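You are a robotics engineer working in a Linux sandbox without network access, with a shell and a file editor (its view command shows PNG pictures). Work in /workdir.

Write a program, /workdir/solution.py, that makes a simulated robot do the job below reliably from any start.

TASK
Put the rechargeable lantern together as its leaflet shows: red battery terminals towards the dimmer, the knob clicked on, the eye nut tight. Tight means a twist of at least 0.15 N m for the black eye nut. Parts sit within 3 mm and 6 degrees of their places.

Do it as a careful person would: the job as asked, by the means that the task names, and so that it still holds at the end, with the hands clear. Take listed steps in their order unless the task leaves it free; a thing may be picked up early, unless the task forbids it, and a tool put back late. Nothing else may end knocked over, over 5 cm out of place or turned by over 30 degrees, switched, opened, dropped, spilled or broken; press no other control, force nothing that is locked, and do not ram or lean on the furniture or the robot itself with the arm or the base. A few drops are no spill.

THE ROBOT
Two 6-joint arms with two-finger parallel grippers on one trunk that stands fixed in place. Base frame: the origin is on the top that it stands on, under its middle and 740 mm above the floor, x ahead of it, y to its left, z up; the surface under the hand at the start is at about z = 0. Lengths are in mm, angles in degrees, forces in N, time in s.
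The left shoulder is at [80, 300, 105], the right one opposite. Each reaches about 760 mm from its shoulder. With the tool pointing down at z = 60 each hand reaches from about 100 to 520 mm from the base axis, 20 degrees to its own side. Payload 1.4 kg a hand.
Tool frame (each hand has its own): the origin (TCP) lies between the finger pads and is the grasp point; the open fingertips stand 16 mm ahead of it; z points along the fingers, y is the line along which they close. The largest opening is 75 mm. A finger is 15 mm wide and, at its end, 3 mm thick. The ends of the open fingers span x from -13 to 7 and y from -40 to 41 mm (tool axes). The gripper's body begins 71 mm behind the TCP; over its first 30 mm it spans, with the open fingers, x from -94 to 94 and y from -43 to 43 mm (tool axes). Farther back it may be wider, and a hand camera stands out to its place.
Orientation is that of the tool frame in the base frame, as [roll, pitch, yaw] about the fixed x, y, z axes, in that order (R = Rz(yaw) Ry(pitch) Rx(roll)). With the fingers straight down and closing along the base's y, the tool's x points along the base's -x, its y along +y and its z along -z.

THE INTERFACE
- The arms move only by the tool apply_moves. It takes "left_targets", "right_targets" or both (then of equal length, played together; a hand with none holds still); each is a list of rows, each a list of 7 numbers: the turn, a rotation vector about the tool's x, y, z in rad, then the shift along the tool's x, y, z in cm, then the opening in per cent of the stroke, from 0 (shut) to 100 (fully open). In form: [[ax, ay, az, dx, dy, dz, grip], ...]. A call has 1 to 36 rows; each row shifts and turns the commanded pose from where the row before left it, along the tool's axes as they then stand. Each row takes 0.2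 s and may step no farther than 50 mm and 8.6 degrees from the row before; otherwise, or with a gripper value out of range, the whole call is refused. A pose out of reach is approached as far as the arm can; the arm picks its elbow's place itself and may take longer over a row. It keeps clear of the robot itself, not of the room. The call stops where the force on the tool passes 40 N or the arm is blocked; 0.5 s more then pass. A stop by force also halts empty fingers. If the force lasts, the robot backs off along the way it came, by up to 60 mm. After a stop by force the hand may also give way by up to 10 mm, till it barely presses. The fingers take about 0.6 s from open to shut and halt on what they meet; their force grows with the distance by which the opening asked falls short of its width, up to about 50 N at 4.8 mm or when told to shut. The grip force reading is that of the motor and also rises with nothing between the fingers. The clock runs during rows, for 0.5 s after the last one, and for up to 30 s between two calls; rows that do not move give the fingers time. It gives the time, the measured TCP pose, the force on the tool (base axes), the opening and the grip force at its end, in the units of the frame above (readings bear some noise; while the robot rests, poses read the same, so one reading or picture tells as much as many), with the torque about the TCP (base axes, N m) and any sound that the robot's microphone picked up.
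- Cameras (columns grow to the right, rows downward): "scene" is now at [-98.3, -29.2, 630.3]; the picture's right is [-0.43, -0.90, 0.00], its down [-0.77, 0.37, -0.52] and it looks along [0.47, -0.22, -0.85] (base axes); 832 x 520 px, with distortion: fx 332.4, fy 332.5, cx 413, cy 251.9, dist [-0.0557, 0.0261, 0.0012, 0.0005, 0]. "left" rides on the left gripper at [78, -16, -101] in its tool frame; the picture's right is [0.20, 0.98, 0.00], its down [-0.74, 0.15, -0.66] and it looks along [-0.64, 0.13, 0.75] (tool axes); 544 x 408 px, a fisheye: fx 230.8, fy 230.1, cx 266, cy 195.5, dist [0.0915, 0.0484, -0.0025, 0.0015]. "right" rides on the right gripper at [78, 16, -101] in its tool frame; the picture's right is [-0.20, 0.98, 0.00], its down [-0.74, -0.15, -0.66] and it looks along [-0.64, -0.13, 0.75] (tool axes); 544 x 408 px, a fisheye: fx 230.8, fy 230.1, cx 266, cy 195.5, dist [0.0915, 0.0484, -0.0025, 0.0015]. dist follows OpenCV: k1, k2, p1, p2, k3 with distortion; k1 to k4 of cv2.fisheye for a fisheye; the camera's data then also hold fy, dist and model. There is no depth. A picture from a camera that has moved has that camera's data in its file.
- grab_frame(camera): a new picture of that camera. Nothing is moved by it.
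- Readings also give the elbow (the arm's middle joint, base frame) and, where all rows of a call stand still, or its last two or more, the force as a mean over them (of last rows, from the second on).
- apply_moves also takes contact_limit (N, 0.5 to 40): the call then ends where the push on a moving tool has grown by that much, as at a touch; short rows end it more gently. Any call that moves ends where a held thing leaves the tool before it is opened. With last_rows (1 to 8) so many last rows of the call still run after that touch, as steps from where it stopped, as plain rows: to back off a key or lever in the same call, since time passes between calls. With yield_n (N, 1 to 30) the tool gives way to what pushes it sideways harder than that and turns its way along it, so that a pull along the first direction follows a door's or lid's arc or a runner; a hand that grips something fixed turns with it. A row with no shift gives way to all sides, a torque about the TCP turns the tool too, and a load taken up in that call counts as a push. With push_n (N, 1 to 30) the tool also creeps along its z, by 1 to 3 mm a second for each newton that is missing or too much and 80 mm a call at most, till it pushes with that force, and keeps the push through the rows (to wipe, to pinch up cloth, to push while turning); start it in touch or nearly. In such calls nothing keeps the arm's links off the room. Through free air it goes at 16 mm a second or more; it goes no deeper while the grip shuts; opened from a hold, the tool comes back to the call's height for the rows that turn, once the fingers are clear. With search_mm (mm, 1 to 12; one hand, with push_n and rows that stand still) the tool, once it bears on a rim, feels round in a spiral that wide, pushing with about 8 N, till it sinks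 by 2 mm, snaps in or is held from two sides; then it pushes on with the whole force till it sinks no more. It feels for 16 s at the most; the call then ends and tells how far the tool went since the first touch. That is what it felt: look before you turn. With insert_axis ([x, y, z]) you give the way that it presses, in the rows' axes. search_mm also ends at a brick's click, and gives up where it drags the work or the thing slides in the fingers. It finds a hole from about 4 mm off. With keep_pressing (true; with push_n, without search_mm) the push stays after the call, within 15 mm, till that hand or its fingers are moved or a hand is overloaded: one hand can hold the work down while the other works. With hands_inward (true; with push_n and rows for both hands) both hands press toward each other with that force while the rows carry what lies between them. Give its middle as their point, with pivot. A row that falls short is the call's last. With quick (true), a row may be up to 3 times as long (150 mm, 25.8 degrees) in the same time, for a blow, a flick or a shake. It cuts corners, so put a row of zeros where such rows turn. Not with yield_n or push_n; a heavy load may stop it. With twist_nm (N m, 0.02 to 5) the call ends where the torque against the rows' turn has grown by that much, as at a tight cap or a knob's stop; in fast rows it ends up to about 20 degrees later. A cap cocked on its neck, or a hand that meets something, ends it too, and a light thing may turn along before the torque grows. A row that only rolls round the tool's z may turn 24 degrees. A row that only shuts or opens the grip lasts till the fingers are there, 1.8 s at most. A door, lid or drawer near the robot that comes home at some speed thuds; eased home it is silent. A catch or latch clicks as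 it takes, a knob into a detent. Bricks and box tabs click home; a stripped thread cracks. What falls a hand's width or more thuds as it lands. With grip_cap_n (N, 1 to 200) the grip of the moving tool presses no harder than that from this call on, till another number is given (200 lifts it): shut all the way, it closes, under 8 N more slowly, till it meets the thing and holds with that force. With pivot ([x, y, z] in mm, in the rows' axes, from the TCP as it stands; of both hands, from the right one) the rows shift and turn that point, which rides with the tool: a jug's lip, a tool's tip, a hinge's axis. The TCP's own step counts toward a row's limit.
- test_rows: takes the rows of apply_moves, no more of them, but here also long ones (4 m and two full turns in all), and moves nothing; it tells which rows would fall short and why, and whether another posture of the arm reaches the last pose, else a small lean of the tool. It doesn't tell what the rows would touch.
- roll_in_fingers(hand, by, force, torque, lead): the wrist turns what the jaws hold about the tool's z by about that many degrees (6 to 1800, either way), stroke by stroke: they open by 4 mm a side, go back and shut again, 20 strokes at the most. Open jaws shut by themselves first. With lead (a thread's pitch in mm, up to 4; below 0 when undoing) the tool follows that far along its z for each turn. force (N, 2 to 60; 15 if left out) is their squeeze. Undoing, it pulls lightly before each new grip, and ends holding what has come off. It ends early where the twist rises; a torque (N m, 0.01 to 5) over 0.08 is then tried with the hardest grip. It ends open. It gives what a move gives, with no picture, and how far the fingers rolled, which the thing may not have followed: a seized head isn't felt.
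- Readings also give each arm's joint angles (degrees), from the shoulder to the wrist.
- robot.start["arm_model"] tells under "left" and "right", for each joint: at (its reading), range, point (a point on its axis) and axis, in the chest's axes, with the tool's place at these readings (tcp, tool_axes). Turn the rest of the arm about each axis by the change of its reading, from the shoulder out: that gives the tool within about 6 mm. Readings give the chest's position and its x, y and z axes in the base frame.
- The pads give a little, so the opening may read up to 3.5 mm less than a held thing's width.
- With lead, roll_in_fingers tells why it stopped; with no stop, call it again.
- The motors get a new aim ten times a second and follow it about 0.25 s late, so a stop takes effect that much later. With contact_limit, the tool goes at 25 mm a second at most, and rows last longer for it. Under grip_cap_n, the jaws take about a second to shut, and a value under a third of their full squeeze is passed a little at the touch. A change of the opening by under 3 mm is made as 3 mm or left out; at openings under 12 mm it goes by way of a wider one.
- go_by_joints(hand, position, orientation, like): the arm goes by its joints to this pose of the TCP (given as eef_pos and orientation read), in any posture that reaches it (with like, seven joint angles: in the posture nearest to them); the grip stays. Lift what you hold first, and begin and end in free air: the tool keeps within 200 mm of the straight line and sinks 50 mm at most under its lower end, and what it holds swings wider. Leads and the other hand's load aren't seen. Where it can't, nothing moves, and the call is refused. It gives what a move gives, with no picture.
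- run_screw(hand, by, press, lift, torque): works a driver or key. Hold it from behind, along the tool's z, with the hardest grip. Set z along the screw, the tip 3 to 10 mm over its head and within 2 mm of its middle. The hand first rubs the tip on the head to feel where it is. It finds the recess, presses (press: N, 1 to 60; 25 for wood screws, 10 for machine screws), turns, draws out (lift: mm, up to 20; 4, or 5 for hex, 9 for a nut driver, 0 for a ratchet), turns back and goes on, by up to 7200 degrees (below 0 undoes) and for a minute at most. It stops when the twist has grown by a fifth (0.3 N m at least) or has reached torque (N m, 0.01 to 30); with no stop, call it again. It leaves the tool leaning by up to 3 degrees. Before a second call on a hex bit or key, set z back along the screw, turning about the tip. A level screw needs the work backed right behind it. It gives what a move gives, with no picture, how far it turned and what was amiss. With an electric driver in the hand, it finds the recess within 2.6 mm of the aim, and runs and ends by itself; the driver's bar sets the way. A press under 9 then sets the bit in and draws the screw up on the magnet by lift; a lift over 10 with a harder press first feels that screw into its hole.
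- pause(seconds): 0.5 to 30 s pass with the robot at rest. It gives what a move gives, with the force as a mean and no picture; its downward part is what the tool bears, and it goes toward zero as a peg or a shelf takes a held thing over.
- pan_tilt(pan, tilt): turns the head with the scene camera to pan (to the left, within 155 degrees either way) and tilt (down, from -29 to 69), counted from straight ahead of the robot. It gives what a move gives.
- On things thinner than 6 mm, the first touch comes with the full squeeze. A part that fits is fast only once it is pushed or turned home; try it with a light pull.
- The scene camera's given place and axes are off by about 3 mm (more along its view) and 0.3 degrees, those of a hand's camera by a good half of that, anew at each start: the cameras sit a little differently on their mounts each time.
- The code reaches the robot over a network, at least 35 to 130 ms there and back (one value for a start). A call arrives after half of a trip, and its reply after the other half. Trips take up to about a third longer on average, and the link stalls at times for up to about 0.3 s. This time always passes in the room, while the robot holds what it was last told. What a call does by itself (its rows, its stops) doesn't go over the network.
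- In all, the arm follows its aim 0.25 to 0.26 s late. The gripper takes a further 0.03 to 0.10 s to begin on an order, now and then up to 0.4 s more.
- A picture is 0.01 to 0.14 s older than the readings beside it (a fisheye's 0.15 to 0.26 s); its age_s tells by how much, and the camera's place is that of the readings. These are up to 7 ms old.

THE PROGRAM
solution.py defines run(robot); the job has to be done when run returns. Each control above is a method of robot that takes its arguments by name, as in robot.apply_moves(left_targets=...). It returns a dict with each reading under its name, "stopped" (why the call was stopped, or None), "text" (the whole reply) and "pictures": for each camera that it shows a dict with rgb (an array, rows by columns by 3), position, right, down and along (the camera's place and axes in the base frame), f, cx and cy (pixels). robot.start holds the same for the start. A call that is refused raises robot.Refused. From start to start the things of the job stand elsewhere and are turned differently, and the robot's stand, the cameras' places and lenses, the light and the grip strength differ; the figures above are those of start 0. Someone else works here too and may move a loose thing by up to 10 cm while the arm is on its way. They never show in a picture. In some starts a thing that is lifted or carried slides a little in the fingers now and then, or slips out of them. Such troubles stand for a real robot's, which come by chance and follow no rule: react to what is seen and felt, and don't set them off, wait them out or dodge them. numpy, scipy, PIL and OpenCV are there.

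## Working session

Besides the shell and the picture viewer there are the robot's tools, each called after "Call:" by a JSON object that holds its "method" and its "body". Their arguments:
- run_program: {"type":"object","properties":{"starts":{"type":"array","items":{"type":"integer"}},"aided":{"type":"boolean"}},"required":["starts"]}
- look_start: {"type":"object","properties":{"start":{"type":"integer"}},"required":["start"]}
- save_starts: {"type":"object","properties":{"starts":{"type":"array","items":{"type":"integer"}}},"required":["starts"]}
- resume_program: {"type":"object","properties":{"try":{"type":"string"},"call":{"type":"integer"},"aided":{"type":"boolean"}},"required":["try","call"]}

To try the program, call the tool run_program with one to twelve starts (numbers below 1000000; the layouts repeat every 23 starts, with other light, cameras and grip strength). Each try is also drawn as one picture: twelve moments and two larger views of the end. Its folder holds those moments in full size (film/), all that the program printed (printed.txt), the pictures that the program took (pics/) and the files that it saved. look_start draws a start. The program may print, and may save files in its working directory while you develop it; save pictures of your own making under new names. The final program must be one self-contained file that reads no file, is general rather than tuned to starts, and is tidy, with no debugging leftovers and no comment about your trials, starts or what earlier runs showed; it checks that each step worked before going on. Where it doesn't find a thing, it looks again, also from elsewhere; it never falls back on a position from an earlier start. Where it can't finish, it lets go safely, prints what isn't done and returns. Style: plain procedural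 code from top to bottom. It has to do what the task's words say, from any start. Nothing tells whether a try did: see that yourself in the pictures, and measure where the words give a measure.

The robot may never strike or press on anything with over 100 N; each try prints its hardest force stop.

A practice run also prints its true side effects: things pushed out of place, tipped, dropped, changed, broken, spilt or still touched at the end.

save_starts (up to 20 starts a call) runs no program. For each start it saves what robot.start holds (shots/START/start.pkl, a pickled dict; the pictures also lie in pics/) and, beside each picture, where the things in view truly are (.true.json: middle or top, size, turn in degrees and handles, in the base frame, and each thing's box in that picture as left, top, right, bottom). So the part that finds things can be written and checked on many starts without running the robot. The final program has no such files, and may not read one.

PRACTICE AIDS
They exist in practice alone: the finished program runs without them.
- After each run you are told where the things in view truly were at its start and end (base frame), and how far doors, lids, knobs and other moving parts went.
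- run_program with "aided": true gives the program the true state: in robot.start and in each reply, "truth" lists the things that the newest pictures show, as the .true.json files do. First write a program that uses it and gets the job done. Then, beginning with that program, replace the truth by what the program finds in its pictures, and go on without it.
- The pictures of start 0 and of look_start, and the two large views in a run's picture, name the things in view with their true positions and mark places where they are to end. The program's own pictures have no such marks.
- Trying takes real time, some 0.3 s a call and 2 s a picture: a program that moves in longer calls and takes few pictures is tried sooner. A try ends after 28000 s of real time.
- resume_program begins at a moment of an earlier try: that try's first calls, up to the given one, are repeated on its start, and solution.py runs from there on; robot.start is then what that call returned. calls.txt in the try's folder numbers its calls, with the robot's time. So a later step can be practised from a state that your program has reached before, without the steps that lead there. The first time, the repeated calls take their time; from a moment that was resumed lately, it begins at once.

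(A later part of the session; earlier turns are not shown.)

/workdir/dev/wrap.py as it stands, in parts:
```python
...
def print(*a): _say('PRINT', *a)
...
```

Call:
{"method": "run_program", "body": {"starts": [276,277,278,279,280,281,282,283,284,285,286,287], "aided": false}}

```text
start 276: the program ran to its end; ended at 1295 s after 842 calls; force stops 0; side effects: none; picture: runs/036_start276/film.png
truly, at the start (base frame, mm): lantern base middle [373.0, -157.0, 79.0], turned -28.0 degrees; blue battery middle [239.0, -416.0, 17.0], turned 130.0 degrees; blue battery middle [242.0, -190.0, 17.0], turned 73.0 degrees; dimmer switch middle [138.0, -110.0, 27.0], turned -20.0 degrees; lantern deck middle [219.0, 10.0, 18.0], turned -71.0 degrees; reflector ring middle [162.0, -208.0, 7.0], turned 53.0 degrees; lamp column middle [266.0, -491.0, 32.0], turned -122.0 degrees; clear globe middle [618.0, -413.0, 42.0], turned 112.0 degrees; lantern hood middle [370.0, -398.0, 14.0], turned -164.0 degrees; yellow dimmer knob middle [383.0, 6.0, 8.0], turned 29.0 degrees; black eye nut middle [472.0, -308.0, 15.0], turned -68.0 degrees; lantern leaflet middle [571.0, -26.0, 133.0], turned -59.0 degrees
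truly, at the end (base frame, mm): lantern base middle [372.0, -160.0, 79.0], turned -30.0 degrees; lantern deck middle [372.0, -161.0, 42.0], turned -30.0 degrees; reflector ring middle [372.0, -161.0, 53.0], turned 13.0 degrees; lamp column middle [372.0, -159.0, 91.0], turned 3.0 degrees; clear globe middle [372.0, -161.0, 89.0], turned -144.0 degrees; lantern hood middle [372.0, -161.0, 138.0], turned -112.0 degrees; yellow dimmer knob middle [353.0, -193.0, 56.0], turned 128.0 degrees; black eye nut middle [372.0, -160.0, 167.0], turned -168.0 degrees; clamp disc middle [-118.0, 642.0, 5.0], turned -59.0 degrees; burnt transformer middle [-180.0, 732.0, 14.0], turned -39.0 degrees; scrap tray middle [-202.0, 520.0, 12.0], turned -59.0 degrees; new transformer middle [-292.0, 660.0, 14.0], turned 11.0 degrees
The lantern is together.

start 277: the program ran to its end; ended at 1340 s after 866 calls; force stops 0; side effects: none; picture: runs/036_start277/film.png
truly, at the start (base frame, mm): lantern base middle [329.0, -145.0, 79.0], turned -38.0 degrees; blue battery middle [185.0, -75.0, 17.0], turned -179.0 degrees; blue battery middle [227.0, -248.0, 17.0], turned 114.0 degrees; dimmer switch middle [353.0, 90.0, 27.0], turned 57.0 degrees; lantern deck middle [266.0, 37.0, 18.0], turned -48.0 degrees; reflector ring middle [437.0, -316.0, 7.0], turned 83.0 degrees; lamp column middle [607.0, -482.0, 32.0], turned 100.0 degrees; clear globe middle [495.0, -215.0, 42.0], turned 135.0 degrees; lantern hood middle [587.0, -382.0, 14.0], turned -144.0 degrees; yellow dimmer knob middle [87.0, 74.0, 8.0], turned 111.0 degrees; black eye nut middle [475.0, -372.0, 15.0], turned -146.0 degrees; lantern leaflet middle [613.0, -40.0, 133.0], turned -52.0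 degrees
truly, at the end (base frame, mm): lantern base middle [325.0, -149.0, 79.0], turned -46.0 degrees; dimmer switch middle [297.0, -176.0, 31.0], turned -46.0 degrees; lantern deck middle [325.0, -150.0, 41.0], turned -46.0 degrees; reflector ring middle [326.0, -149.0, 53.0], turned 179.0 degrees; lamp column middle [325.0, -148.0, 91.0], turned -146.0 degrees; clear globe middle [326.0, -149.0, 89.0], turned 128.0 degrees; lantern hood middle [326.0, -149.0, 138.0], turned 161.0 degrees; yellow dimmer knob middle [297.0, -176.0, 56.0], turned 35.0 degrees; black eye nut middle [325.0, -149.0, 167.0], turned 122.0 degrees; clamp disc middle [-178.0, 604.0, 5.0], turned -52.0 degrees; burnt transformer middle [-249.0, 687.0, 14.0], turned -32.0 degrees; scrap tray middle [-248.0, 474.0, 12.0], turned -52.0 degrees
The lantern is together.

start 278: the program ran to its end; ended at 1440 s after 905 calls; force stops 0; side effects: none; picture: runs/036_start278/film.png
truly, at the start (base frame, mm): lantern base middle [381.0, -195.0, 79.0], turned -139.0 degrees; blue battery middle [486.0, -279.0, 17.0], turned 77.0 degrees; blue battery middle [490.0, -94.0, 17.0], turned 169.0 degrees; dimmer switch middle [192.0, -137.0, 27.0], turned 43.0 degrees; lantern deck middle [280.0, 182.0, 18.0], turned -22.0 degrees; reflector ring middle [409.0, -317.0, 7.0], turned 26.0 degrees; lamp column middle [395.0, -484.0, 32.0], turned -12.0 degrees; clear globe middle [572.0, -146.0, 42.0], turned 81.0 degrees; lantern hood middle [720.0, -334.0, 14.0], turned 81.0 degrees; yellow dimmer knob middle [127.0, 51.0, 8.0], turned -148.0 degrees; black eye nut middle [314.0, -362.0, 15.0], turned 30.0 degrees; lantern leaflet middle [663.0, -7.0, 133.0], turned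 -48.0 degrees
truly, at the end (base frame, mm): lantern base middle [381.0, -196.0, 79.0], turned -141.0 degrees; dimmer switch middle [358.0, -166.0, 31.0], turned -141.0 degrees; lantern deck middle [381.0, -196.0, 42.0], turned -141.0 degrees; reflector ring middle [381.0, -196.0, 53.0], turned -85.0 degrees; lamp column middle [382.0, -196.0, 91.0], turned 126.0 degrees; clear globe middle [380.0, -196.0, 89.0], turned 131.0 degrees; lantern hood middle [381.0, -196.0, 138.0], turned -133.0 degrees; yellow dimmer knob middle [358.0, -166.0, 56.0], turned 3.0 degrees; black eye nut middle [381.0, -196.0, 167.0], turned -83.0 degrees; clamp disc middle [-143.0, 558.0, 5.0], turned -48.0 degrees; burnt transformer middle [-220.0, 636.0, 14.0], turned -28.0 degrees; scrap tray middle [-204.0, 424.0, 12.0], turned -48.0 degrees
Trying again: something is in the right hand's way.
The lantern is together.

start 279: the program ran to its end; ended at 1385 s after 872 calls; force stops 0; side effects: none; picture: runs/036_start279/film.png
truly, at the start (base frame, mm): lantern base middle [390.0, -203.0, 79.0], turned -109.0 degrees; blue battery middle [306.0, 88.0, 17.0], turned -70.0 degrees; blue battery middle [249.0, -273.0, 17.0], turned -160.0 degrees; dimmer switch middle [181.0, -210.0, 27.0], turned 148.0 degrees; lantern deck middle [270.0, -60.0, 18.0], turned -59.0 degrees; reflector ring middle [578.0, -339.0, 7.0], turned 14.0 degrees; lamp column middle [356.0, -505.0, 32.0], turned 101.0 degrees; clear globe middle [519.0, -444.0, 42.0], turned -146.0 degrees; lantern hood middle [422.0, -382.0, 14.0], turned 58.0 degrees; yellow dimmer knob middle [74.0, -48.0, 8.0], turned 52.0 degrees; black eye nut middle [250.0, -364.0, 15.0], turned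 120.0 degrees; lantern leaflet middle [610.0, -109.0, 133.0], turned -60.0 degrees
truly, at the end (base frame, mm): lantern base middle [388.0, -205.0, 79.0], turned -111.0 degrees; dimmer switch middle [353.0, -191.0, 31.0], turned -111.0 degrees; lantern deck middle [388.0, -205.0, 41.0], turned -111.0 degrees; reflector ring middle [389.0, -205.0, 53.0], turned -36.0 degrees; lamp column middle [388.0, -205.0, 91.0], turned -130.0 degrees; clear globe middle [389.0, -205.0, 89.0], turned -128.0 degrees; lantern hood middle [389.0, -205.0, 138.0], turned 178.0 degrees; yellow dimmer knob middle [353.0, -191.0, 56.0], turned -118.0 degrees; clamp disc middle [-68.0, 607.0, 5.0], turned -60.0 degrees; burnt transformer middle [-129.0, 699.0, 14.0], turned -40.0 degrees; scrap tray middle [-155.0, 487.0, 12.0], turned -60.0 degrees; new transformer middle [-242.0, 629.0, 14.0], turned 10.0 degrees; amplifier chassis middle [-332.0, 824.0, 27.0], turned -60.0 degrees
The lantern is together.

start 280: the program ran to its end; ended at 1432 s after 893 calls; force stops 0; side effects: none; picture: runs/036_start280/film.png
truly, at the start (base frame, mm): lantern base middle [379.0, 8.0, 79.0], turned 116.0 degrees; blue battery middle [521.0, 68.0, 17.0], turned -1.0 degrees; blue battery middle [204.0, -80.0, 17.0], turned -76.0 degrees; dimmer switch middle [460.0, 152.0, 27.0], turned -145.0 degrees; lantern deck middle [317.0, 233.0, 18.0], turned 10.0 degrees; reflector ring middle [494.0, -194.0, 7.0], turned 7.0 degrees; lamp column middle [514.0, -383.0, 32.0], turned 14.0 degrees; clear globe middle [430.0, -122.0, 42.0], turned 44.0 degrees; lantern hood middle [367.0, -311.0, 14.0], turned 141.0 degrees; yellow dimmer knob middle [265.0, 105.0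, 8.0], turned -161.0 degrees; black eye nut middle [639.0, -281.0, 15.0], turned -172.0 degrees; lantern leaflet middle [673.0, -3.0, 133.0], turned -80.0 degrees
truly, at the end (base frame, mm): lantern base middle [156.0, 81.0, 79.0], turned 155.0 degrees; lantern deck middle [157.0, 81.0, 41.0], turned 156.0 degrees; reflector ring middle [156.0, 80.0, 53.0], turned -149.0 degrees; lamp column middle [156.0, 80.0, 91.0], turned 107.0 degrees; clear globe middle [156.0, 80.0, 89.0], turned 169.0 degrees; lantern hood middle [157.0, 81.0, 138.0], turned -55.0 degrees; yellow dimmer knob middle [172.0, 116.0, 56.0], turned -26.0 degrees; black eye nut middle [156.0, 81.0, 167.0], turned 37.0 degrees; scrap tray middle [158.0, 791.0, 12.0], turned -80.0 degrees; new transformer middle [126.0, 954.0, 14.0], turned -10.0 degrees; clamp disc middle [281.0, 873.0, 5.0], turned -80.0 degrees
Trying again: something is in the right hand's way.
The lantern is together.

start 281: the program ran to its end; ended at 1827 s after 1072 calls; force stops 0; side effects: none; picture: runs/036_start281/film.png
truly, at the start (base frame, mm): lantern base middle [330.0, -45.0, 79.0], turned 57.0 degrees; blue battery middle [-71.0, 125.0, 17.0], turned 152.0 degrees; blue battery middle [289.0, -152.0, 17.0], turned -173.0 degrees; dimmer switch middle [148.0, 156.0, 27.0], turned 150.0 degrees; lantern deck middle [158.0, -15.0, 18.0], turned -21.0 degrees; reflector ring middle [464.0, -67.0, 7.0], turned 5.0 degrees; lamp column middle [391.0, -125.0, 32.0], turned 67.0 degrees; clear globe middle [505.0, -217.0, 42.0], turned 90.0 degrees; lantern hood middle [245.0, -245.0, 14.0], turned 54.0 degrees; yellow dimmer knob middle [0.0, 108.0, 8.0], turned -112.0 degrees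; black eye nut middle [370.0, -414.0, 15.0], turned -112.0 degrees; lantern leaflet middle [458.0, 133.0, 133.0], turned -51.0 degrees
truly, at the end (base frame, mm): lantern base middle [322.0, -42.0, 79.0], turned 36.0 degrees; dimmer switch middle [346.0, -73.0, 31.0], turned 36.0 degrees; lantern deck middle [323.0, -41.0, 41.0], turned 35.0 degrees; reflector ring middle [323.0, -41.0, 53.0], turned -97.0 degrees; lamp column middle [323.0, -42.0, 91.0], turned 110.0 degrees; clear globe middle [323.0, -41.0, 89.0], turned 116.0 degrees; lantern hood middle [322.0, -42.0, 138.0], turned 141.0 degrees; yellow dimmer knob middle [346.0, -73.0, 56.0], turned 165.0 degrees; black eye nut middle [322.0, -42.0, 167.0], turned 143.0 degrees; clamp disc middle [-460.0, 505.0, 5.0], turned -35.0 degrees; scrap tray middle [-488.0, 360.0, 12.0], turned -35.0 degrees
Trying again: the dimmer does not sit right.
Trying again: no free way for the left hand.
The lantern is together.

start 282: the program ran to its end; ended at 1313 s after 842 calls; force stops 0; side effects: none; picture: runs/036_start282/film.png
truly, at the start (base frame, mm): lantern base middle [327.0, -456.0, 79.0], turned 155.0 degrees; blue battery middle [199.0, -185.0, 17.0], turned 73.0 degrees; blue battery middle [133.0, -96.0, 17.0], turned 92.0 degrees; dimmer switch middle [438.0, -414.0, 27.0], turned 4.0 degrees; lantern deck middle [298.0, -24.0, 18.0], turned 86.0 degrees; reflector ring middle [210.0, -619.0, 7.0], turned -16.0 degrees; lamp column middle [285.0, -700.0, 32.0], turned -89.0 degrees; clear globe middle [537.0, -626.0, 42.0], turned 20.0 degrees; lantern hood middle [143.0, -413.0, 14.0], turned 33.0 degrees; yellow dimmer knob middle [355.0, -315.0, 8.0], turned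 -9.0 degrees; black eye nut middle [449.0, -664.0, 15.0], turned -137.0 degrees
truly, at the end (base frame, mm): lantern deck middle [322.0, -454.0, 42.0], turned 145.0 degrees; new transformer middle [-25.0, 642.0, 14.0], turned -8.0 degrees; burnt transformer middle [104.0, 673.0, 14.0], turned -58.0 degrees; clamp disc middle [134.0, 568.0, 5.0], turned -78.0 degrees; scrap tray middle [14.0, 481.0, 12.0], turned -78.0 degrees; amplifier chassis middle [-50.0, 856.0, 27.0], turned -78.0 degrees
The lantern is together.

start 283: the program ran to its end; ended at 1855 s after 1141 calls; force stops 0; side effects: none; picture: runs/036_start283/film.png
truly, at the start (base frame, mm): lantern base middle [428.0, -73.0, 79.0], turned -86.0 degrees; blue battery middle [423.0, 208.0, 17.0], turned -106.0 degrees; blue battery middle [274.0, 182.0, 17.0], turned -8.0 degrees; dimmer switch middle [438.0, 448.0, 27.0], turned -171.0 degrees; lantern deck middle [416.0, 335.0, 18.0], turned 114.0 degrees; reflector ring middle [443.0, 78.0, 7.0], turned -110.0 degrees; lamp column middle [232.0, -153.0, 32.0], turned 105.0 degrees; clear globe middle [311.0, -167.0, 42.0], turned 93.0 degrees; lantern hood middle [134.0, 177.0, 14.0], turned 39.0 degrees; black eye nut middle [141.0, -61.0, 15.0], turned 155.0 degrees; lantern leaflet middle [619.0, 135.0, 133.0], turned -90.0 degrees
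truly, at the end (base frame, mm): lantern base middle [426.0, -73.0, 79.0], turned -89.0 degrees; lantern deck middle [426.0, -73.0, 42.0], turned -88.0 degrees; reflector ring middle [425.0, -73.0, 54.0], turned -68.0 degrees; lamp column middle [425.0, -73.0, 91.0], turned 176.0 degrees; clear globe middle [425.0, -73.0, 89.0], turned 175.0 degrees; lantern hood middle [426.0, -73.0, 138.0], turned -71.0 degrees; yellow dimmer knob middle [389.0, -75.0, 56.0], turned -149.0 degrees; black eye nut middle [426.0, -73.0, 167.0], turned -44.0 degrees; light bulb middle [90.0, -692.0, -73.0], turned 120.0 degrees
The lantern is together.

start 284: the program ran to its end; ended at 1658 s after 1187 calls; force stops 0; side effects: none; picture: runs/036_start284/film.png
truly, at the start (base frame, mm): lantern base middle [269.0, -378.0, 79.0], turned 165.0 degrees; blue battery middle [159.0, -311.0, 17.0], turned -166.0 degrees; blue battery middle [225.0, -44.0, 17.0], turned 81.0 degrees; dimmer switch middle [365.0, 1.0, 27.0], turned 99.0 degrees; lantern deck middle [315.0, -197.0, 18.0], turned 159.0 degrees; reflector ring middle [406.0, -379.0, 7.0], turned -157.0 degrees; lamp column middle [431.0, -655.0, 32.0], turned -22.0 degrees; clear globe middle [319.0, -750.0, 42.0], turned -128.0 degrees; lantern hood middle [302.0, -641.0, 14.0], turned 134.0 degrees; yellow dimmer knob middle [150.0, -239.0, 8.0], turned 157.0 degrees; black eye nut middle [172.0, -576.0, 15.0], turned -162.0 degrees; lantern leaflet middle [553.0, -330.0, 133.0], turned -86.0 degrees; clamp disc middle [250.0, 565.0, 5.0], turned -85.0 degrees; scrap tray middle [120.0, 494.0, 12.0], turned -85.0 degrees; burnt transformer middle [235.0, 673.0, 14.0], turned -65.0 degrees
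truly, at the end (base frame, mm): lantern base middle [66.0, -619.0, 79.0], turned 21.0 degrees; dimmer switch middle [80.0, -655.0, 31.0], turned -160.0 degrees; lantern deck middle [66.0, -619.0, 42.0], turned 20.0 degrees; reflector ring middle [67.0, -619.0, 54.0], turned 123.0 degrees; lamp column middle [66.0, -619.0, 91.0], turned 26.0 degrees; clear globe middle [67.0, -619.0, 89.0], turned -113.0 degrees; lantern hood middle [292.0, -659.0, 14.0], turned 48.0 degrees; black eye nut middle [227.0, -557.0, 15.0], turned -165.0 degrees; new transformer middle [103.0, 659.0, 14.0], turned -15.0 degrees; scrap tray middle [120.0, 494.0, 12.0], turned -85.0 degrees; burnt transformer middle [235.0, 673.0, 14.0], turned -65.0 degrees; amplifier chassis middle [106.0, 874.0, 27.0], turned -85.0 degrees; clamp disc middle [250.0, 565.0, 5.0], turned -85.0 degrees
Trying again: the first battery does not go into its seat.
Trying again: the base does not show.
Trying again: the fingers did not close on the hood.
Trying again: the fingers did not close on the hood.
Trying again: the fingers did not close on the hood.
Trying again: the fingers did not close on the hood.
Trying again: the fingers did not close on the hood.
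Trying again: the fingers did not close on the hood.
Trying again: the fingers did not close on the hood.
Trying again: the fingers did not close on the hood.
Trying again: the fingers did not close on the hood.
Trying again: the fingers did not close on the hood.
Trying again: the fingers did not close on the hood.
Trying again: the fingers did not close on the hood.
Trying again: the fingers did not close on the hood.
Trying again: the fingers did not close on the hood.
Trying again: the fingers did not close on the hood.
Trying again: the fingers did not close on the hood.
Trying again: the fingers did not close on the hood.
Trying again: the fingers did not close on the hood.
Stopped, as there were too many mishaps. Not done: hood, nut.

start 285: the program ran to its end; ended at 1292 s after 869 calls; force stops 0; side effects: none; picture: runs/036_start285/film.png
truly, at the start (base frame, mm): lantern base middle [404.0, -128.0, 79.0], turned -108.0 degrees; blue battery middle [84.0, -151.0, 17.0], turned -67.0 degrees; blue battery middle [268.0, -279.0, 17.0], turned -123.0 degrees; dimmer switch middle [332.0, 147.0, 27.0], turned -118.0 degrees; lantern deck middle [210.0, -14.0, 18.0], turned -69.0 degrees; reflector ring middle [202.0, -231.0, 7.0], turned -172.0 degrees; lamp column middle [543.0, -254.0, 32.0], turned 45.0 degrees; clear globe middle [601.0, -438.0, 42.0], turned -66.0 degrees; lantern hood middle [478.0, -326.0, 14.0], turned -3.0 degrees; yellow dimmer knob middle [126.0, -68.0, 8.0], turned -146.0 degrees; black eye nut middle [328.0, -259.0, 15.0], turned 43.0 degrees; lantern leaflet middle [610.0, -23.0, 133.0], turned -47.0 degrees
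truly, at the end (base frame, mm): lantern base middle [396.0, -169.0, 79.0], turned -153.0 degrees; blue battery middle [421.0, -160.0, 21.0], turned -154.0 degrees; blue battery middle [374.0, -183.0, 21.0], turned -153.0 degrees; dimmer switch middle [379.0, -135.0, 31.0], turned 27.0 degrees; lantern deck middle [396.0, -169.0, 42.0], turned -153.0 degrees; reflector ring middle [397.0, -170.0, 53.0], turned 175.0 degrees; lamp column middle [396.0, -169.0, 91.0], turned 30.0 degrees; clear globe middle [397.0, -169.0, 89.0], turned 50.0 degrees; lantern hood middle [396.0, -169.0, 138.0], turned 33.0 degrees; yellow dimmer knob middle [379.0, -135.0, 56.0], turned 160.0 degrees; black eye nut middle [396.0, -168.0, 167.0], turned -107.0 degrees; clamp disc middle [-194.0, 546.0, 5.0], turned -49.0 degrees; burnt transformer middle [-271.0, 623.0, 14.0], turned -29.0 degrees; scrap tray middle [-255.0, 411.0, 12.0], turned -49.0 degrees; new transformer middle [-368.0, 533.0, 14.0], turned 21.0 degrees; amplifier chassis middle [-495.0, 707.0, 27.0], turned -49.0 degrees
The lantern is together.

start 286: the program ran to its end; ended at 1483 s after 872 calls; force stops 0; side effects: none; picture: runs/036_start286/film.png
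truly, at the start (base frame, mm): lantern base middle [189.0, -180.0, 79.0], turned 17.0 degrees; blue battery middle [45.0, 160.0, 17.0], turned 7.0 degrees; blue battery middle [251.0, -33.0, 17.0], turned -44.0 degrees; dimmer switch middle [80.0, -129.0, 27.0], turned 100.0 degrees; lantern deck middle [126.0, 57.0, 18.0], turned -122.0 degrees; reflector ring middle [428.0, -103.0, 7.0], turned 102.0 degrees; lamp column middle [493.0, -417.0, 32.0], turned 28.0 degrees; clear globe middle [466.0, -296.0, 42.0], turned -149.0 degrees; lantern hood middle [287.0, -292.0, 14.0], turned 164.0 degrees; yellow dimmer knob middle [142.0, 240.0, 8.0], turned 68.0 degrees; black eye nut middle [441.0, -374.0, 15.0], turned 58.0 degrees; lantern leaflet middle [469.0, 102.0, 133.0], turned -45.0 degrees
truly, at the end (base frame, mm): lantern base middle [319.0, -144.0, 79.0], turned 19.0 degrees; dimmer switch middle [331.0, -180.0, 31.0], turned -161.0 degrees; lantern deck middle [319.0, -144.0, 42.0], turned 18.0 degrees; reflector ring middle [318.0, -145.0, 53.0], turned -47.0 degrees; lamp column middle [319.0, -144.0, 91.0], turned 35.0 degrees; clear globe middle [318.0, -144.0, 89.0], turned -60.0 degrees; lantern hood middle [318.0, -144.0, 138.0], turned -128.0 degrees; yellow dimmer knob middle [331.0, -180.0, 56.0], turned 178.0 degrees; black eye nut middle [319.0, -144.0, 167.0], turned -27.0 degrees; clamp disc middle [-380.0, 572.0, 5.0], turned -43.0 degrees; scrap tray middle [-428.0, 432.0, 12.0], turned -43.0 degrees; burnt transformer middle [-464.0, 642.0, 14.0], turned -23.0 degrees
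The lantern is together.

start 287: the program ran to its end; ended at 1377 s after 878 calls; force stops 0; side effects: none; picture: runs/036_start287/film.png
truly, at the start (base frame, mm): lantern base middle [381.0, -149.0, 79.0], turned -54.0 degrees; blue battery middle [476.0, -279.0, 17.0], turned 66.0 degrees; blue battery middle [233.0, -26.0, 17.0], turned -142.0 degrees; dimmer switch middle [244.0, -199.0, 27.0], turned -175.0 degrees; lantern deck middle [325.0, 35.0, 18.0], turned -116.0 degrees; reflector ring middle [588.0, -184.0, 7.0], turned 71.0 degrees; lamp column middle [409.0, -291.0, 32.0], turned 103.0 degrees; clear globe middle [656.0, -350.0, 42.0], turned -127.0 degrees; lantern hood middle [718.0, -261.0, 14.0], turned 8.0 degrees; yellow dimmer knob middle [204.0, 55.0, 8.0], turned -129.0 degrees; black eye nut middle [524.0, -235.0, 15.0], turned -132.0 degrees; lantern leaflet middle [575.0, 67.0, 133.0], turned -39.0 degrees
truly, at the end (base frame, mm): lantern base middle [379.0, -149.0, 79.0], turned -56.0 degrees; blue battery middle [397.0, -169.0, 21.0], turned -56.0 degrees; lantern deck middle [379.0, -149.0, 41.0], turned -56.0 degrees; reflector ring middle [379.0, -149.0, 53.0], turned 154.0 degrees; lamp column middle [379.0, -148.0, 91.0], turned -166.0 degrees; clear globe middle [379.0, -149.0, 89.0], turned -54.0 degrees; lantern hood middle [379.0, -149.0, 138.0], turned -38.0 degrees; yellow dimmer knob middle [348.0, -170.0, 56.0], turned 175.0 degrees; black eye nut middle [379.0, -149.0, 167.0], turned 34.0 degrees; clamp disc middle [-296.0, 472.0, 5.0], turned -39.0 degrees; burnt transformer middle [-384.0, 537.0, 14.0], turned -19.0 degrees; scrap tray middle [-335.0, 330.0, 12.0], turned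 -39.0 degrees; new transformer middle [-466.0, 432.0, 14.0], turned 31.0 degrees; amplifier chassis middle [-618.0, 583.0, 27.0], turned -39.0 degrees
The lantern is together.
```

View /workdir/runs/036_start284/film.png

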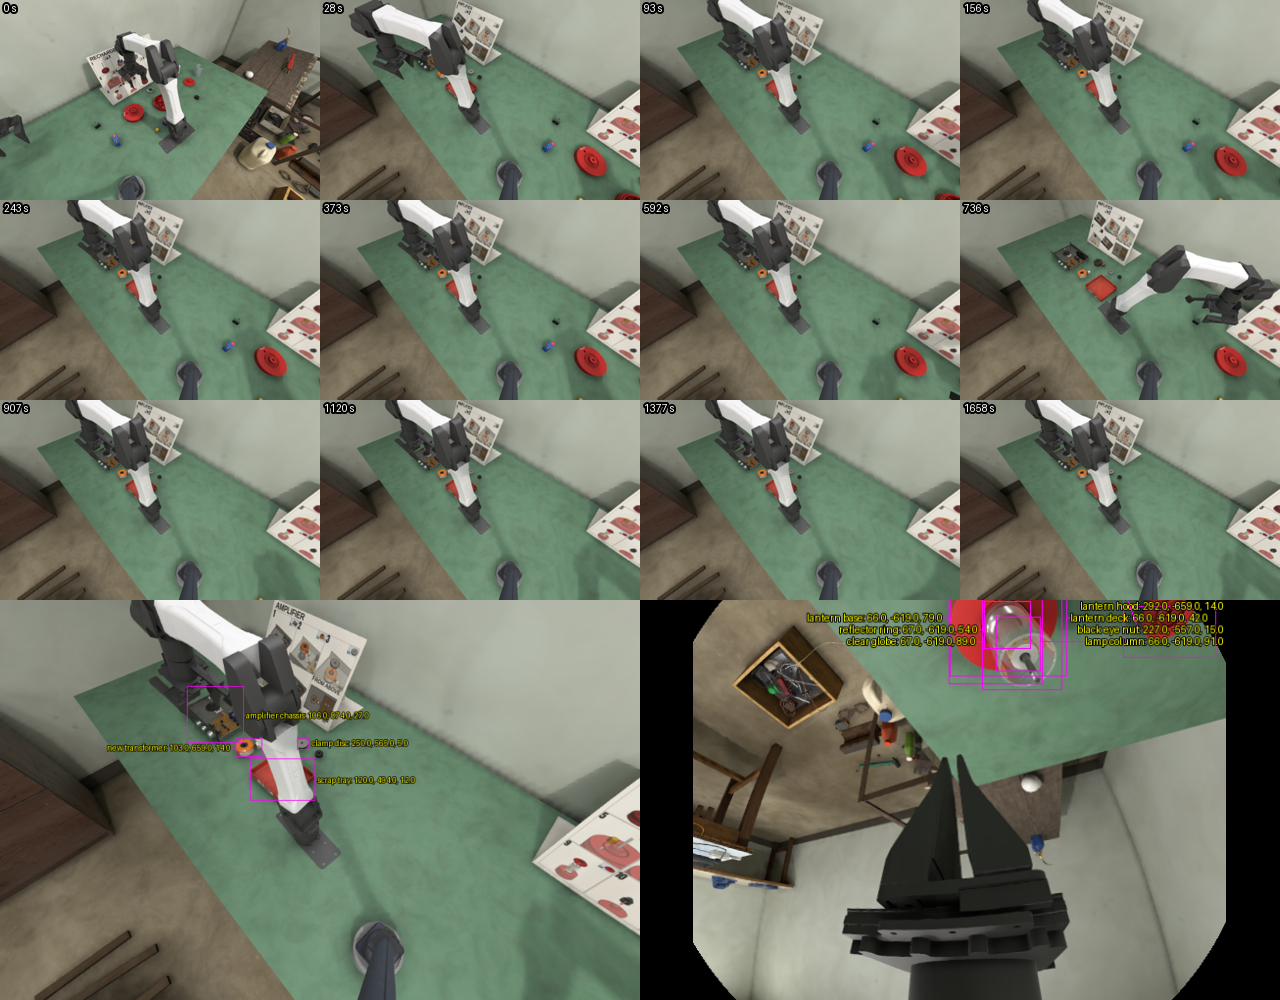

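```bash
cd /workdir/runs/036_start284; ls; ls pics | wc -l; ls film; head -5 calls.txt | cut -c1-300; df -h /workdir | tail -1
```

```text
calls.txt
film
film.png
pics
printed.txt
solution.py
456
00_0s.png
01_28s.png
02_93s.png
03_156s.png
04_243s.png
05_373s.png
06_592s.png
07_736s.png
08_907s.png
09_1120s.png
10_1377s.png
11_1658s.png
1 1.2 s pan_tilt
2 1.3 s grab_frame
3 3.0 s pan_tilt
4 3.0 s grab_frame
5 4.7 s pan_tilt
/dev/vda        252G  9.7G   72G  12% /
```

```bash
cd /workdir/runs/036_start284; ls pics | grep png | tail -120 | tr '\n' ' '; sed -n 800,900p calls.txt | cut -c1-220
```

```text
394_right.png 398_right.png 414_right.png 420_right.png 424_right.png 429_right.png 431_right.png 433_right.png 436_right.png 441_right.png 442_right.png 446_right.png 483_right.png 490_right.png 493_right.png 497_right.png 501_right.png 505_right.png 508_right.png 511_right.png 522_right.png 528_left.png 532_left.png 535_left.png 538_left.png 541_left.png 544_left.png 553_right.png 556_right.png 561_right.png 564_right.png 569_right.png 570_right.png 575_right.png 594_right.png 600_right.png 603_right.png 607_right.png 609_right.png 615_right.png 618_right.png 621_right.png 622_right.png 626_right.png 655_right.png 661_right.png 664_right.png 668_right.png 671_right.png 674_right.png 678_right.png 682_right.png 683_right.png 687_right.png 702_right.png 708_right.png 711_right.png 715_right.png 717_right.png 722_right.png 725_right.png 728_right.png 729_right.png 734_right.png 739_right.png 745_right.png 748_right.png 752_right.png 755_right.png 757_right.png 761_right.png 764_right.png 772_right.png 776_right.png 778_right.png 780_right.png 783_right.png 786_right.png 787_right.png 790_right.png 810_right.png 816_right.png 819_right.png 823_right.png 828_right.png 831_right.png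 834_right.png 837_right.png 847_right.png 851_right.png 855_right.png 860_right.png 863_right.png 866_right.png 867_right.png 872_right.png 878_right.png 884_right.png 888_right.png 892_right.png 895_right.png 900_right.png 910_right.png 914_right.png 916_right.png 918_right.png 928_right.png 932_right.png 934_right.png 939_right.png 950_right.png 954_right.png 956_right.png 959_right.png 969_right.png 973_right.png 978_right.png 981_right.png 991_right.png 995_right.png 800 1194.0 s grab_frame
801 1195.9 s apply_moves
802 1196.9 s apply_moves
803 1197.8 s apply_moves
804 1198.8 s apply_moves
805 1198.8 s grab_frame
806 1201.3 s apply_moves
807 1204.0 s apply_moves
808 1204.1 s grab_frame
809 1204.3 s test_rows
810 1207.9 s apply_moves
811 1207.9 s grab_frame
812 1208.0 s grab_frame
813 1208.3 s test_rows
814 1212.5 s apply_moves
815 1216.6 s apply_moves
816 1217.6 s apply_moves
817 1217.7 s grab_frame
818 1220.7 s apply_moves
819 1222.3 s apply_moves
820 1223.4 s apply_moves
821 1224.6 s apply_moves
822 1225.8 s apply_moves
823 1225.8 s grab_frame
824 1229.0 s apply_moves
825 1230.2 s apply_moves
826 1234.9 s apply_moves
827 1235.0 s test_rows
828 1237.0 s apply_moves
829 1237.0 s grab_frame
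830 1237.4 s test_rows
831 1242.1 s apply_moves
832 1242.2 s grab_frame
833 1243.8 s apply_moves
834 1243.9 s test_rows
835 1249.1 s apply_moves
836 1249.1 s grab_frame
837 1251.0 s apply_moves
838 1251.9 s apply_moves
839 1252.0 s grab_frame
840 1253.8 s apply_moves
841 1254.8 s apply_moves
842 1255.8 s apply_moves
843 1256.7 s apply_moves
844 1256.8 s grab_frame
845 1260.0 s apply_moves
846 1261.2 s apply_moves
847 1262.3 s apply_moves
848 1263.5 s apply_moves
849 1265.5 s apply_moves
850 1266.6 s apply_moves
851 1267.6 s apply_moves
852 1267.8 s test_rows
853 1270.9 s apply_moves
854 1271.0 s grab_frame
855 1272.3 s apply_moves
856 1272.4 s test_rows
857 1274.3 s apply_moves
858 1274.4 s grab_frame
859 1276.2 s apply_moves
860 1276.3 s grab_frame
861 1278.1 s apply_moves
862 1278.2 s grab_frame
863 1281.6 s apply_moves
864 1282.8 s apply_moves
865 1283.9 s apply_moves
866 1285.1 s apply_moves
867 1287.1 s apply_moves
868 1288.2 s apply_moves
869 1289.2 s apply_moves
870 1289.4 s test_rows
871 1292.4 s apply_moves
872 1292.4 s grab_frame
873 1293.8 s apply_moves
874 1293.8 s test_rows
875 1296.2 s apply_moves
876 1296.2 s grab_frame
877 1298.1 s apply_moves
878 1298.1 s grab_frame
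879 1300.2 s apply_moves
880 1301.1 s apply_moves
881 1302.3 s apply_moves
882 1303.2 s apply_moves
883 1303.3 s grab_frame
884 1306.7 s apply_moves
885 1307.9 s apply_moves
886 1309.0 s apply_moves
887 1310.2 s apply_moves
888 1312.2 s apply_moves
889 1313.3 s apply_moves
890 1314.3 s apply_moves
891 1314.5 s test_rows
892 1317.2 s apply_moves
893 1317.3 s grab_frame
894 1318.7 s apply_moves
895 1318.7 s test_rows
896 1320.7 s apply_moves
897 1320.7 s grab_frame
898 1322.6 s apply_moves
899 1322.6 s grab_frame
900 1324.4 s apply_moves
```

```bash
cd /workdir/dev; ls src; wc -l src/*; grep -n "did not close on" -B75 -A40 /workdir/solution.py
```

```text
10_geometry.py
20_shapes.py
30_pictures.py
40_estimate.py
50_room.py
52_fallen.py
55_survey.py
60_plan.py
70_motion.py
80_look.py
85_handle.py
90_run.py
   135 src/10_geometry.py
   176 src/20_shapes.py
   218 src/30_pictures.py
   324 src/40_estimate.py
   115 src/50_room.py
   133 src/52_fallen.py
   175 src/55_survey.py
   340 src/60_plan.py
   203 src/70_motion.py
   164 src/80_look.py
   345 src/85_handle.py
   174 src/90_run.py
  2502 total
1946-
1947-
1948-def calibrate(hand):
1949-    """Calibrates an arm on a large part in easy reach."""
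1950-    if not arms[hand]["calibrated"]:
1951-        examine(hand, min(set(parts_on(None)) - fallen, key=lambda part: reach_error(hand, middle(part), 320) - RADIUS[part]))
1952-
1953-
1954-def support(hand, views, name, guess):
1955-    """Takes up a guess at where a part is; returns how well its edges and colours then fit these views."""
1956-    assume(name, *guess)
1957-    colours = agreement(views, strewn(name, 1000), located(name)[None], middle(name))[0]
1958-    anew = (hand_view(hand, view) for view in views)
1959-    return min(colours, .05 + colours / 5) + np.mean([merit(fit(view, name, inv(view["pose"]) @ located(name), 5)) for view in anew])
1960-
1961-
1962-def best_guess(hand, name):
1963-    """Looks round where a part was, three slanted views at a time; returns the last ones and its lie, if it shows."""
1964-    proud = 2.5 * (name in ("knob", "nut"))
1965-    seated = "base", shift(z=proud) @ SEAT[name], SEATED_SPREAD + proud * np.eye(6)[Z]
1966-    aims, visited, views = [middle(name)], [], []
1967-    for last in (False, False, True):
1968-        for _ in range(3):
1969-            visit(hand, aims[-1], visited, -25)
1970-            views.append(hand_view(hand, picture(hand)))
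1971-            look_round(views[-1], name)
1972-            weigh_pixels(views[-1], name)
1973-        places = likely_places(views, name, aims[0])
1974-        guesses = [seated] + [(None, lie_of(views[-3:], name, place), [2, 2, 2, 4, 4, 4]) for place in places]
1975-        scores = [support(hand, views[-3:], name, guess) + .12 * (guess is seated) for guess in guesses]
1976-        guess = guesses[np.argmax(scores)] if max(scores) > .62 else None
1977-        assume(name, *(guess or guesses[1]))
1978-        aims.append(middle(name) if guess else max(places, key=lambda place: norm(place - aims, axis=1).min() > 40))
1979-        if last or guess and norm(aims[-1] - aims[-2]) < 60:
1980-            return views[-3:], guess
1981-
1982-
1983-def search(hand, name):
1984-    """Finds out how a part lies that may have fallen: in its seat, upright on the table or askew; returns whether it showed."""
1985-    before = things[name]["on"], things[name]["pose"], SEATED_SPREAD
1986-    fallen.add(name)
1987-    assume(name, None, located(name), SEATED_SPREAD)
1988-    calibrate(hand)
1989-    views, guess = best_guess(hand, name)
1990-    assume(name, *(guess or before))
1991-    if guess:
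1992-        for view in views:
1993-            refine(hand_view(hand, view), name, 5)
1994-        things[name].update({"seen by": {hand}, "turn known": name in parts_on("base")})
1995-    pose = located(name)
1996-    standing = guess and on_table(name, pose) and pose[Z, Z] > .99
1997-    if standing:
1998-        assume_on_table(name, shift(*pose[:2, 3]) @ turn(Z, heading(pose)), 2, 5)
1999-    if standing or things[name]["on"]:
2000-        fallen.remove(name)
2001-    return bool(guess)
2002-
2003-
2004-# ---------------------------------------------------------------- picking and placing
2005-
2006-GRIP_FORCE, FULL_GRIP = 35, 200
2007-# Where a part may meet a rim: the height above its seat, and how widely it then feels by shifting and by turning.
2008-RIMS = {"battery": [(10, .5, .55)], "dimmer": [(10, .5, 1)], "deck": [(113, .6, 0), (13, .1, 2)], "knob": [(9, .55, 0)],
2009-        "reflector": [(14, .55, 0)], "column": [(99.5, .55, 0)], "globe": [(10, .55, 0)],
2010-        "hood": [(32, .55, 0), (5, .4, 0)], "nut": [(6, .55, 0)]}
2011-PUSH = {"battery": 21, "dimmer": 13, "knob": 21}  # N that press a part home while it is held
2012-NUDGE = [1, 1, 0, 0, 0, 1.5]  # how far work on the lantern may shift and turn it
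2013-THREAD_PITCH, THREAD_USED = 1., 5.
2014-TIGHT = .22  # N m beyond the twist of the running nut
2015-
2016-
2017-def close_on(hand, name, width):
2018-    set_gap(hand, 0, grip_cap_n=FULL_GRIP if KIND[name] == "battery" else GRIP_FORCE)
2019-    arms[hand]["hold"] = arms[hand]["gap"]
2020-    if abs(arms[hand]["gap"] + 1 - width) > 4:
2021:        raise Trouble(f"the fingers did not close on the {name}")
2022-
2023-
2024-def lost_hold(hand):
2025-    return arms[hand]["gap"] < .6 * arms[hand]["hold"]
2026-
2027-
2028-def pick(hand, name, grip):
2029-    """Picks a part up; returns False, with nothing done, if it is no longer where the grip was planned for."""
2030-    (tool, (_, _, width, yaws, _)), planned, clear = grip, located(name), way_out(name)
2031-    near = nearness(hand, arm_joints(hand, planned @ tool), wide_gap(width), obstacles(name, *parts_on(name)))
2032-    set_gap(hand, wide_gap(width) + np.clip(2 * near - 1, -8, 0))
2033-    travel(hand, arm_joints(hand, raised(planned @ tool, clear)), clear)
2034-    for height in (25, 0):
2035-        if not (look(hand, name) or name in fallen or hidden(hand, name)):
2036-            arms[hand]["barred"].append(true_joints(hand))
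2037-            return False
2038-        moved_by = untwist(inv(planned) @ located(name))
2039-        if norm(moved_by[:3]) > 12 or norm(moved_by[3:]) > 12:
2040-            return False
2041-        settle(hand, raised(located(name) @ tool, height), 2 if height else 1.1)
2042-    refine(hand_view(hand, picture(hand)), name, 6)
2043-    close_on(hand, name, width)
2044-    # The fingers centre what they close on and square it with their faces.
2045-    astray = untwist(shift(*-PAD) @ held_pose(hand, name) @ tool @ shift(*PAD))
2046-    held = shift(*PAD) @ twist(astray * [1, 0, 1, 0, 1, yaws is None]) @ shift(*-PAD) @ inv(tool)
2047-    assume(name, hand, inv(located(hand)) @ true_tool(hand) @ held, [.9, .9, .7, .6, .6, .8])
2048-    lift(hand, clear)
2049-    check_hold(hand, name)
2050-    return True
2051-
2052-
2053-def check_hold(hand, name):
2054-    """Measures how a part lies in the fingers, where it may have slid down or turned; returns the picture's view."""
2055-    if lost_hold(hand):
2056-        raise Trouble(f"the {name} slipped out of the fingers")
2057-    view = hand_view(hand, picture(hand))
2058-    doubt(name, [.2, .2, .3, .3, .3, .3])
2059-    before, pose, tool = covariance.copy(), located(name), true_tool(hand)
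2060-    pad = tool @ shift(*PAD) @ turn(Y, np.degrees(np.arctan2(-tool[Z, X], -tool[Z, Z])))
2061-    slides = [pad @ shift(z=z) @ turn(Y, lean) @ inv(pad) @ pose for z, lean in grid([0, 4, 9, -3], [0, -5, 5])]
--
2224-    degrees = approach_seat(hand, name)
2225-    if name == "nut":
2226-        sink(hand, line_up(hand, name, degrees), 3, 2.5)
2227-        rub(hand, 2.5)
2228-        turn_nut(hand, inv(held_pose(hand, name)), [])
2229-        return shift(z=THREAD_USED) @ SEAT[name]
2230-    for _ in range(3):
2231-        if push_in(hand, name, line_up(hand, name, degrees)):
2232-            refine(check_hold(hand, name), "base")
2233-            error = untwist(inv(located("base") @ SEAT[name] @ turn(Z, degrees)) @ located(name))
2234-            if clicked() or error[Z] < LET_GO[name] + 4 + RADIUS[name] / 20 and norm(error[3:5]) < 12:
2235-                return SEAT[name] @ turn(Z, degrees)
2236-        lift(hand, max(0, RIMS[KIND[name]][0][0] + 6 + SEAT[name][Z, 3] - located(name)[Z, 3]), free=False)
2237-        doubt("base", NUDGE)
2238-    arms[hand]["barred"].append(true_joints(hand))
2239-    raise Trouble(f"the {name} does not go into its seat")
2240-
2241-
2242-def press_knob():
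2243-    """Presses on the knob's top with the shut fingertips."""
2244-    poses, _, rating = grips_of("knob")
2245-    knob = shift(z=HEIGHT["knob"] - GRIPS["knob"][0][0]) @ located("knob")
2246-    ratings = {hand: rating - abs(TILTS)[:, None] + rate_path(hand, knob @ poses, (0, 15, 30), 0, obstacles("knob")) for hand in HANDS}
2247-    hand, tool = handiest("knob", ratings)
2248-    tips = moved(tool, np.array([(PAD[X], 0, 16)]))[0]
2249-    tool = located("knob") @ shift(-tips[X], -tips[Y], HEIGHT["knob"] - GRIPS["knob"][0][0]) @ tool
2250-    set_gap(hand, 0, grip_cap_n=GRIP_FORCE)
2251-    travel(hand, arm_joints(hand, shift(z=30) @ tool), 30)
2252-    settle(hand, shift(z=10) @ tool, 1)
2253-    sink(hand, tool, -1, 3)
2254-    press_home(hand, 33)
2255-    lift(hand, 30)
2256-    if not clicked():
2257-        print("The knob was pressed home, but no click was heard.")
2258-
2259-
2260-def handiest(name, ratings):
2261-    """Gets the hand ready that is rated best for a part on the lantern; returns it and its tool's pose."""
2262-    hand = max(HANDS, key=lambda hand: ratings[hand].max() - 12 * (not arms[hand]["calibrated"]))
2263-    rating, (tool, _) = best_grip(name, ratings[hand])
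2264-    if not np.isfinite(rating):
2265-        lift_bars()
2266-        raise Trouble(f"no hand can reach the {name}")
2267-    park(other_hand(hand))
2268-    examine(hand, "base")
2269-    return hand, tool
2270-
2271-
2272-def turn_nut(hand, grip, strokes, push=9):
2273-    """One stroke clockwise, pressing so that the lantern stays; returns its twists and their rise over a free stroke's."""
2274-    start, twists = true_tool(hand), []
2275-    centre = shift(*(start @ inv(grip))[:3, 3])
2276-    running = np.median(strokes[:10], 0) if len(strokes) > 2 else np.full(NUT_STROKE // 15, .15)
2277-    for first in range(0, NUT_STROKE, 15):
2278-        press_along(hand, arm_joints(hand, centre @ turn(Z, -np.linspace(first, first + 15, 4)) @ inv(centre) @ start), push)
2279-        twists.append(link["reply"][hand + "_torque"][Z])
2280-        rise = np.array(twists) - running[:len(twists)]
2281-        if rise[-1] > TIGHT or rise[-2:].sum() > TIGHT * 1.2:
2282-            break
2283-    return twists, rise[-1]
2284-
2285-
2286-def tighten():
2287-    """Screws the nut down until a fresh grip meets the full twist at once."""
2288-    poses, (width,), rating = grips_of("nut")
2289-    hand, grip = handiest("nut", {hand: rating + rate_seating(hand, "nut", located("base"), poses, width, 1) for hand in HANDS})
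2290-    grip = turn(Z, heading(located("base")) + NUT_STROKE / 2) @ shift(z=2) @ grip
2291-    set_gap(hand, width + 10)
2292-    travel(hand, arm_joints(hand, shift(*located("nut")[:3, 3] + [0, 0, LEAD_IN["nut"]]) @ grip), LEAD_IN["nut"])
2293-    strokes, force, push = [], GRIP_FORCE, 9
2294-    for _ in range(36):
2295-        refine(hand_view(hand, picture(hand)), "base")
2296-        settle(hand, shift(*located("nut")[:3, 3]) @ grip, 1)
2297-        set_gap(hand, 0, grip_cap_n=force)
2298-        if abs(arms[hand]["gap"] + 1 - width) > 4:
2299:            raise Trouble("the fingers did not close on the nut")
2300-        twists, rise = turn_nut(hand, grip, strokes, push)
2301-        if len(twists) == NUT_STROKE // 15:
2302-            strokes.append(twists)
2303-        elif rise < TIGHT:
2304-            force, push = FULL_GRIP, min(push + 4, 21)
2305-        relax(hand)
2306-        set_gap(hand, width + 10)
2307-        height = max(0, things["nut"]["pose"][Z, 3] - SEAT["nut"][Z, 3] - THREAD_PITCH * len(twists) * 15 / 360) * (len(twists) > 1)
2308-        assume("nut", "base", shift(z=height) @ SEAT["nut"], [.2, .2, .3, .2, .2, .1])
2309-        if len(twists) == 1:
2310-            return lift(hand, 35)
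2311-        doubt("base", NUDGE)
2312-        back = turn(Z, heading(true_tool(hand) @ inv(grip)) * (1 - eased(16)))
2313-        follow(hand, arm_joints(hand, shift(*located("nut")[:3, 3]) @ back @ grip))
2314-    raise Trouble("the nut does not come tight")
2315-
2316-
2317-def let_go(hand):
2318-    """Opens the fingers a little, but does not leave them wedged against what is round them."""
2319-    relax(hand)
2320-    gap = arms[hand]["gap"] + 6.5
2321-    set_gap(hand, gap)
2322-    if arms[hand]["gap"] < min(gap, 75) - 2.5:
2323-        set_gap(hand, arms[hand]["gap"] - .5)
2324-
2325-
2326-def put_down(hand, name, goal):
2327-    travel(hand, arm_joints(hand, shift(z=55) @ goal @ inv(held_pose(hand, name))), 55)
2328-    check_hold(hand, name)
2329-    tool = goal @ inv(held_pose(hand, name))
2330-    settle(hand, shift(z=6) @ tool, 1.5)
2331-    sink(hand, tool, -2)
2332-    let_go(hand)
2333-    if name == "base":
2334-        goal = shift(*goal[:2, 3]) @ turn(Z, heading(goal))
2335-    assume_on_table(name, grounded(name, goal), 2, 2)
2336-    if goal[Z, Z] < .999:
2337-        fallen.add(name)
2338-    lift(hand, 55)
2339-
```

```bash
cd /workdir/runs/036_start284; python3 - <<'E'
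import glob,re,cv2,numpy as np,json
fs=sorted(glob.glob('pics/*_right.png'),key=lambda f:int(re.findall(r'\d+',f)[0]))
ns=[int(re.findall(r'\d+',f)[0]) for f in fs]
print(ns[-90:])
sel=[f for f,n in zip(fs,ns) if 880<=n<=960]
ims=[]
for f in sel[:16]:
    im=cv2.imread(f); cv2.putText(im,f[5:],(5,20),0,.7,(0,255,255),2); ims.append(cv2.resize(im,(480,360)))
while len(ims)%4: ims.append(ims[0]*0)
cv2.imwrite('/tmp/m.png',np.vstack([np.hstack(ims[i:i+4]) for i in range(0,len(ims),4)]))
print(open(sel[0].replace('.png','.json')).read())
E
```

```text
[810, 816, 819, 823, 828, 831, 834, 837, 847, 851, 855, 860, 863, 866, 867, 872, 878, 884, 888, 892, 895, 900, 910, 914, 916, 918, 928, 932, 934, 939, 950, 954, 956, 959, 969, 973, 978, 981, 991, 995, 1000, 1006, 1016, 1020, 1022, 1025, 1035, 1039, 1041, 1043, 1053, 1057, 1059, 1061, 1072, 1076, 1078, 1080, 1090, 1094, 1097, 1101, 1111, 1115, 1117, 1120, 1130, 1134, 1137, 1141, 1151, 1155, 1158, 1161, 1171, 1175, 1177, 1179, 1189, 1193, 1195, 1199, 1210, 1214, 1216, 1218, 1228, 1232, 1237, 1239]
{"position": [100.1, -442.3, 299.8], "right": [0.9624, -0.2303, 0.1437], "down": [-0.2298, -0.4092, 0.883], "along": [-0.1445, -0.8829, -0.4468], "f": 230.8, "cx": 266.0, "cy": 195.5, "fy": 230.1, "dist": [0.0915, 0.0484, -0.0025, 0.0015], "model": "fisheye", "age_s": 0.231}
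```

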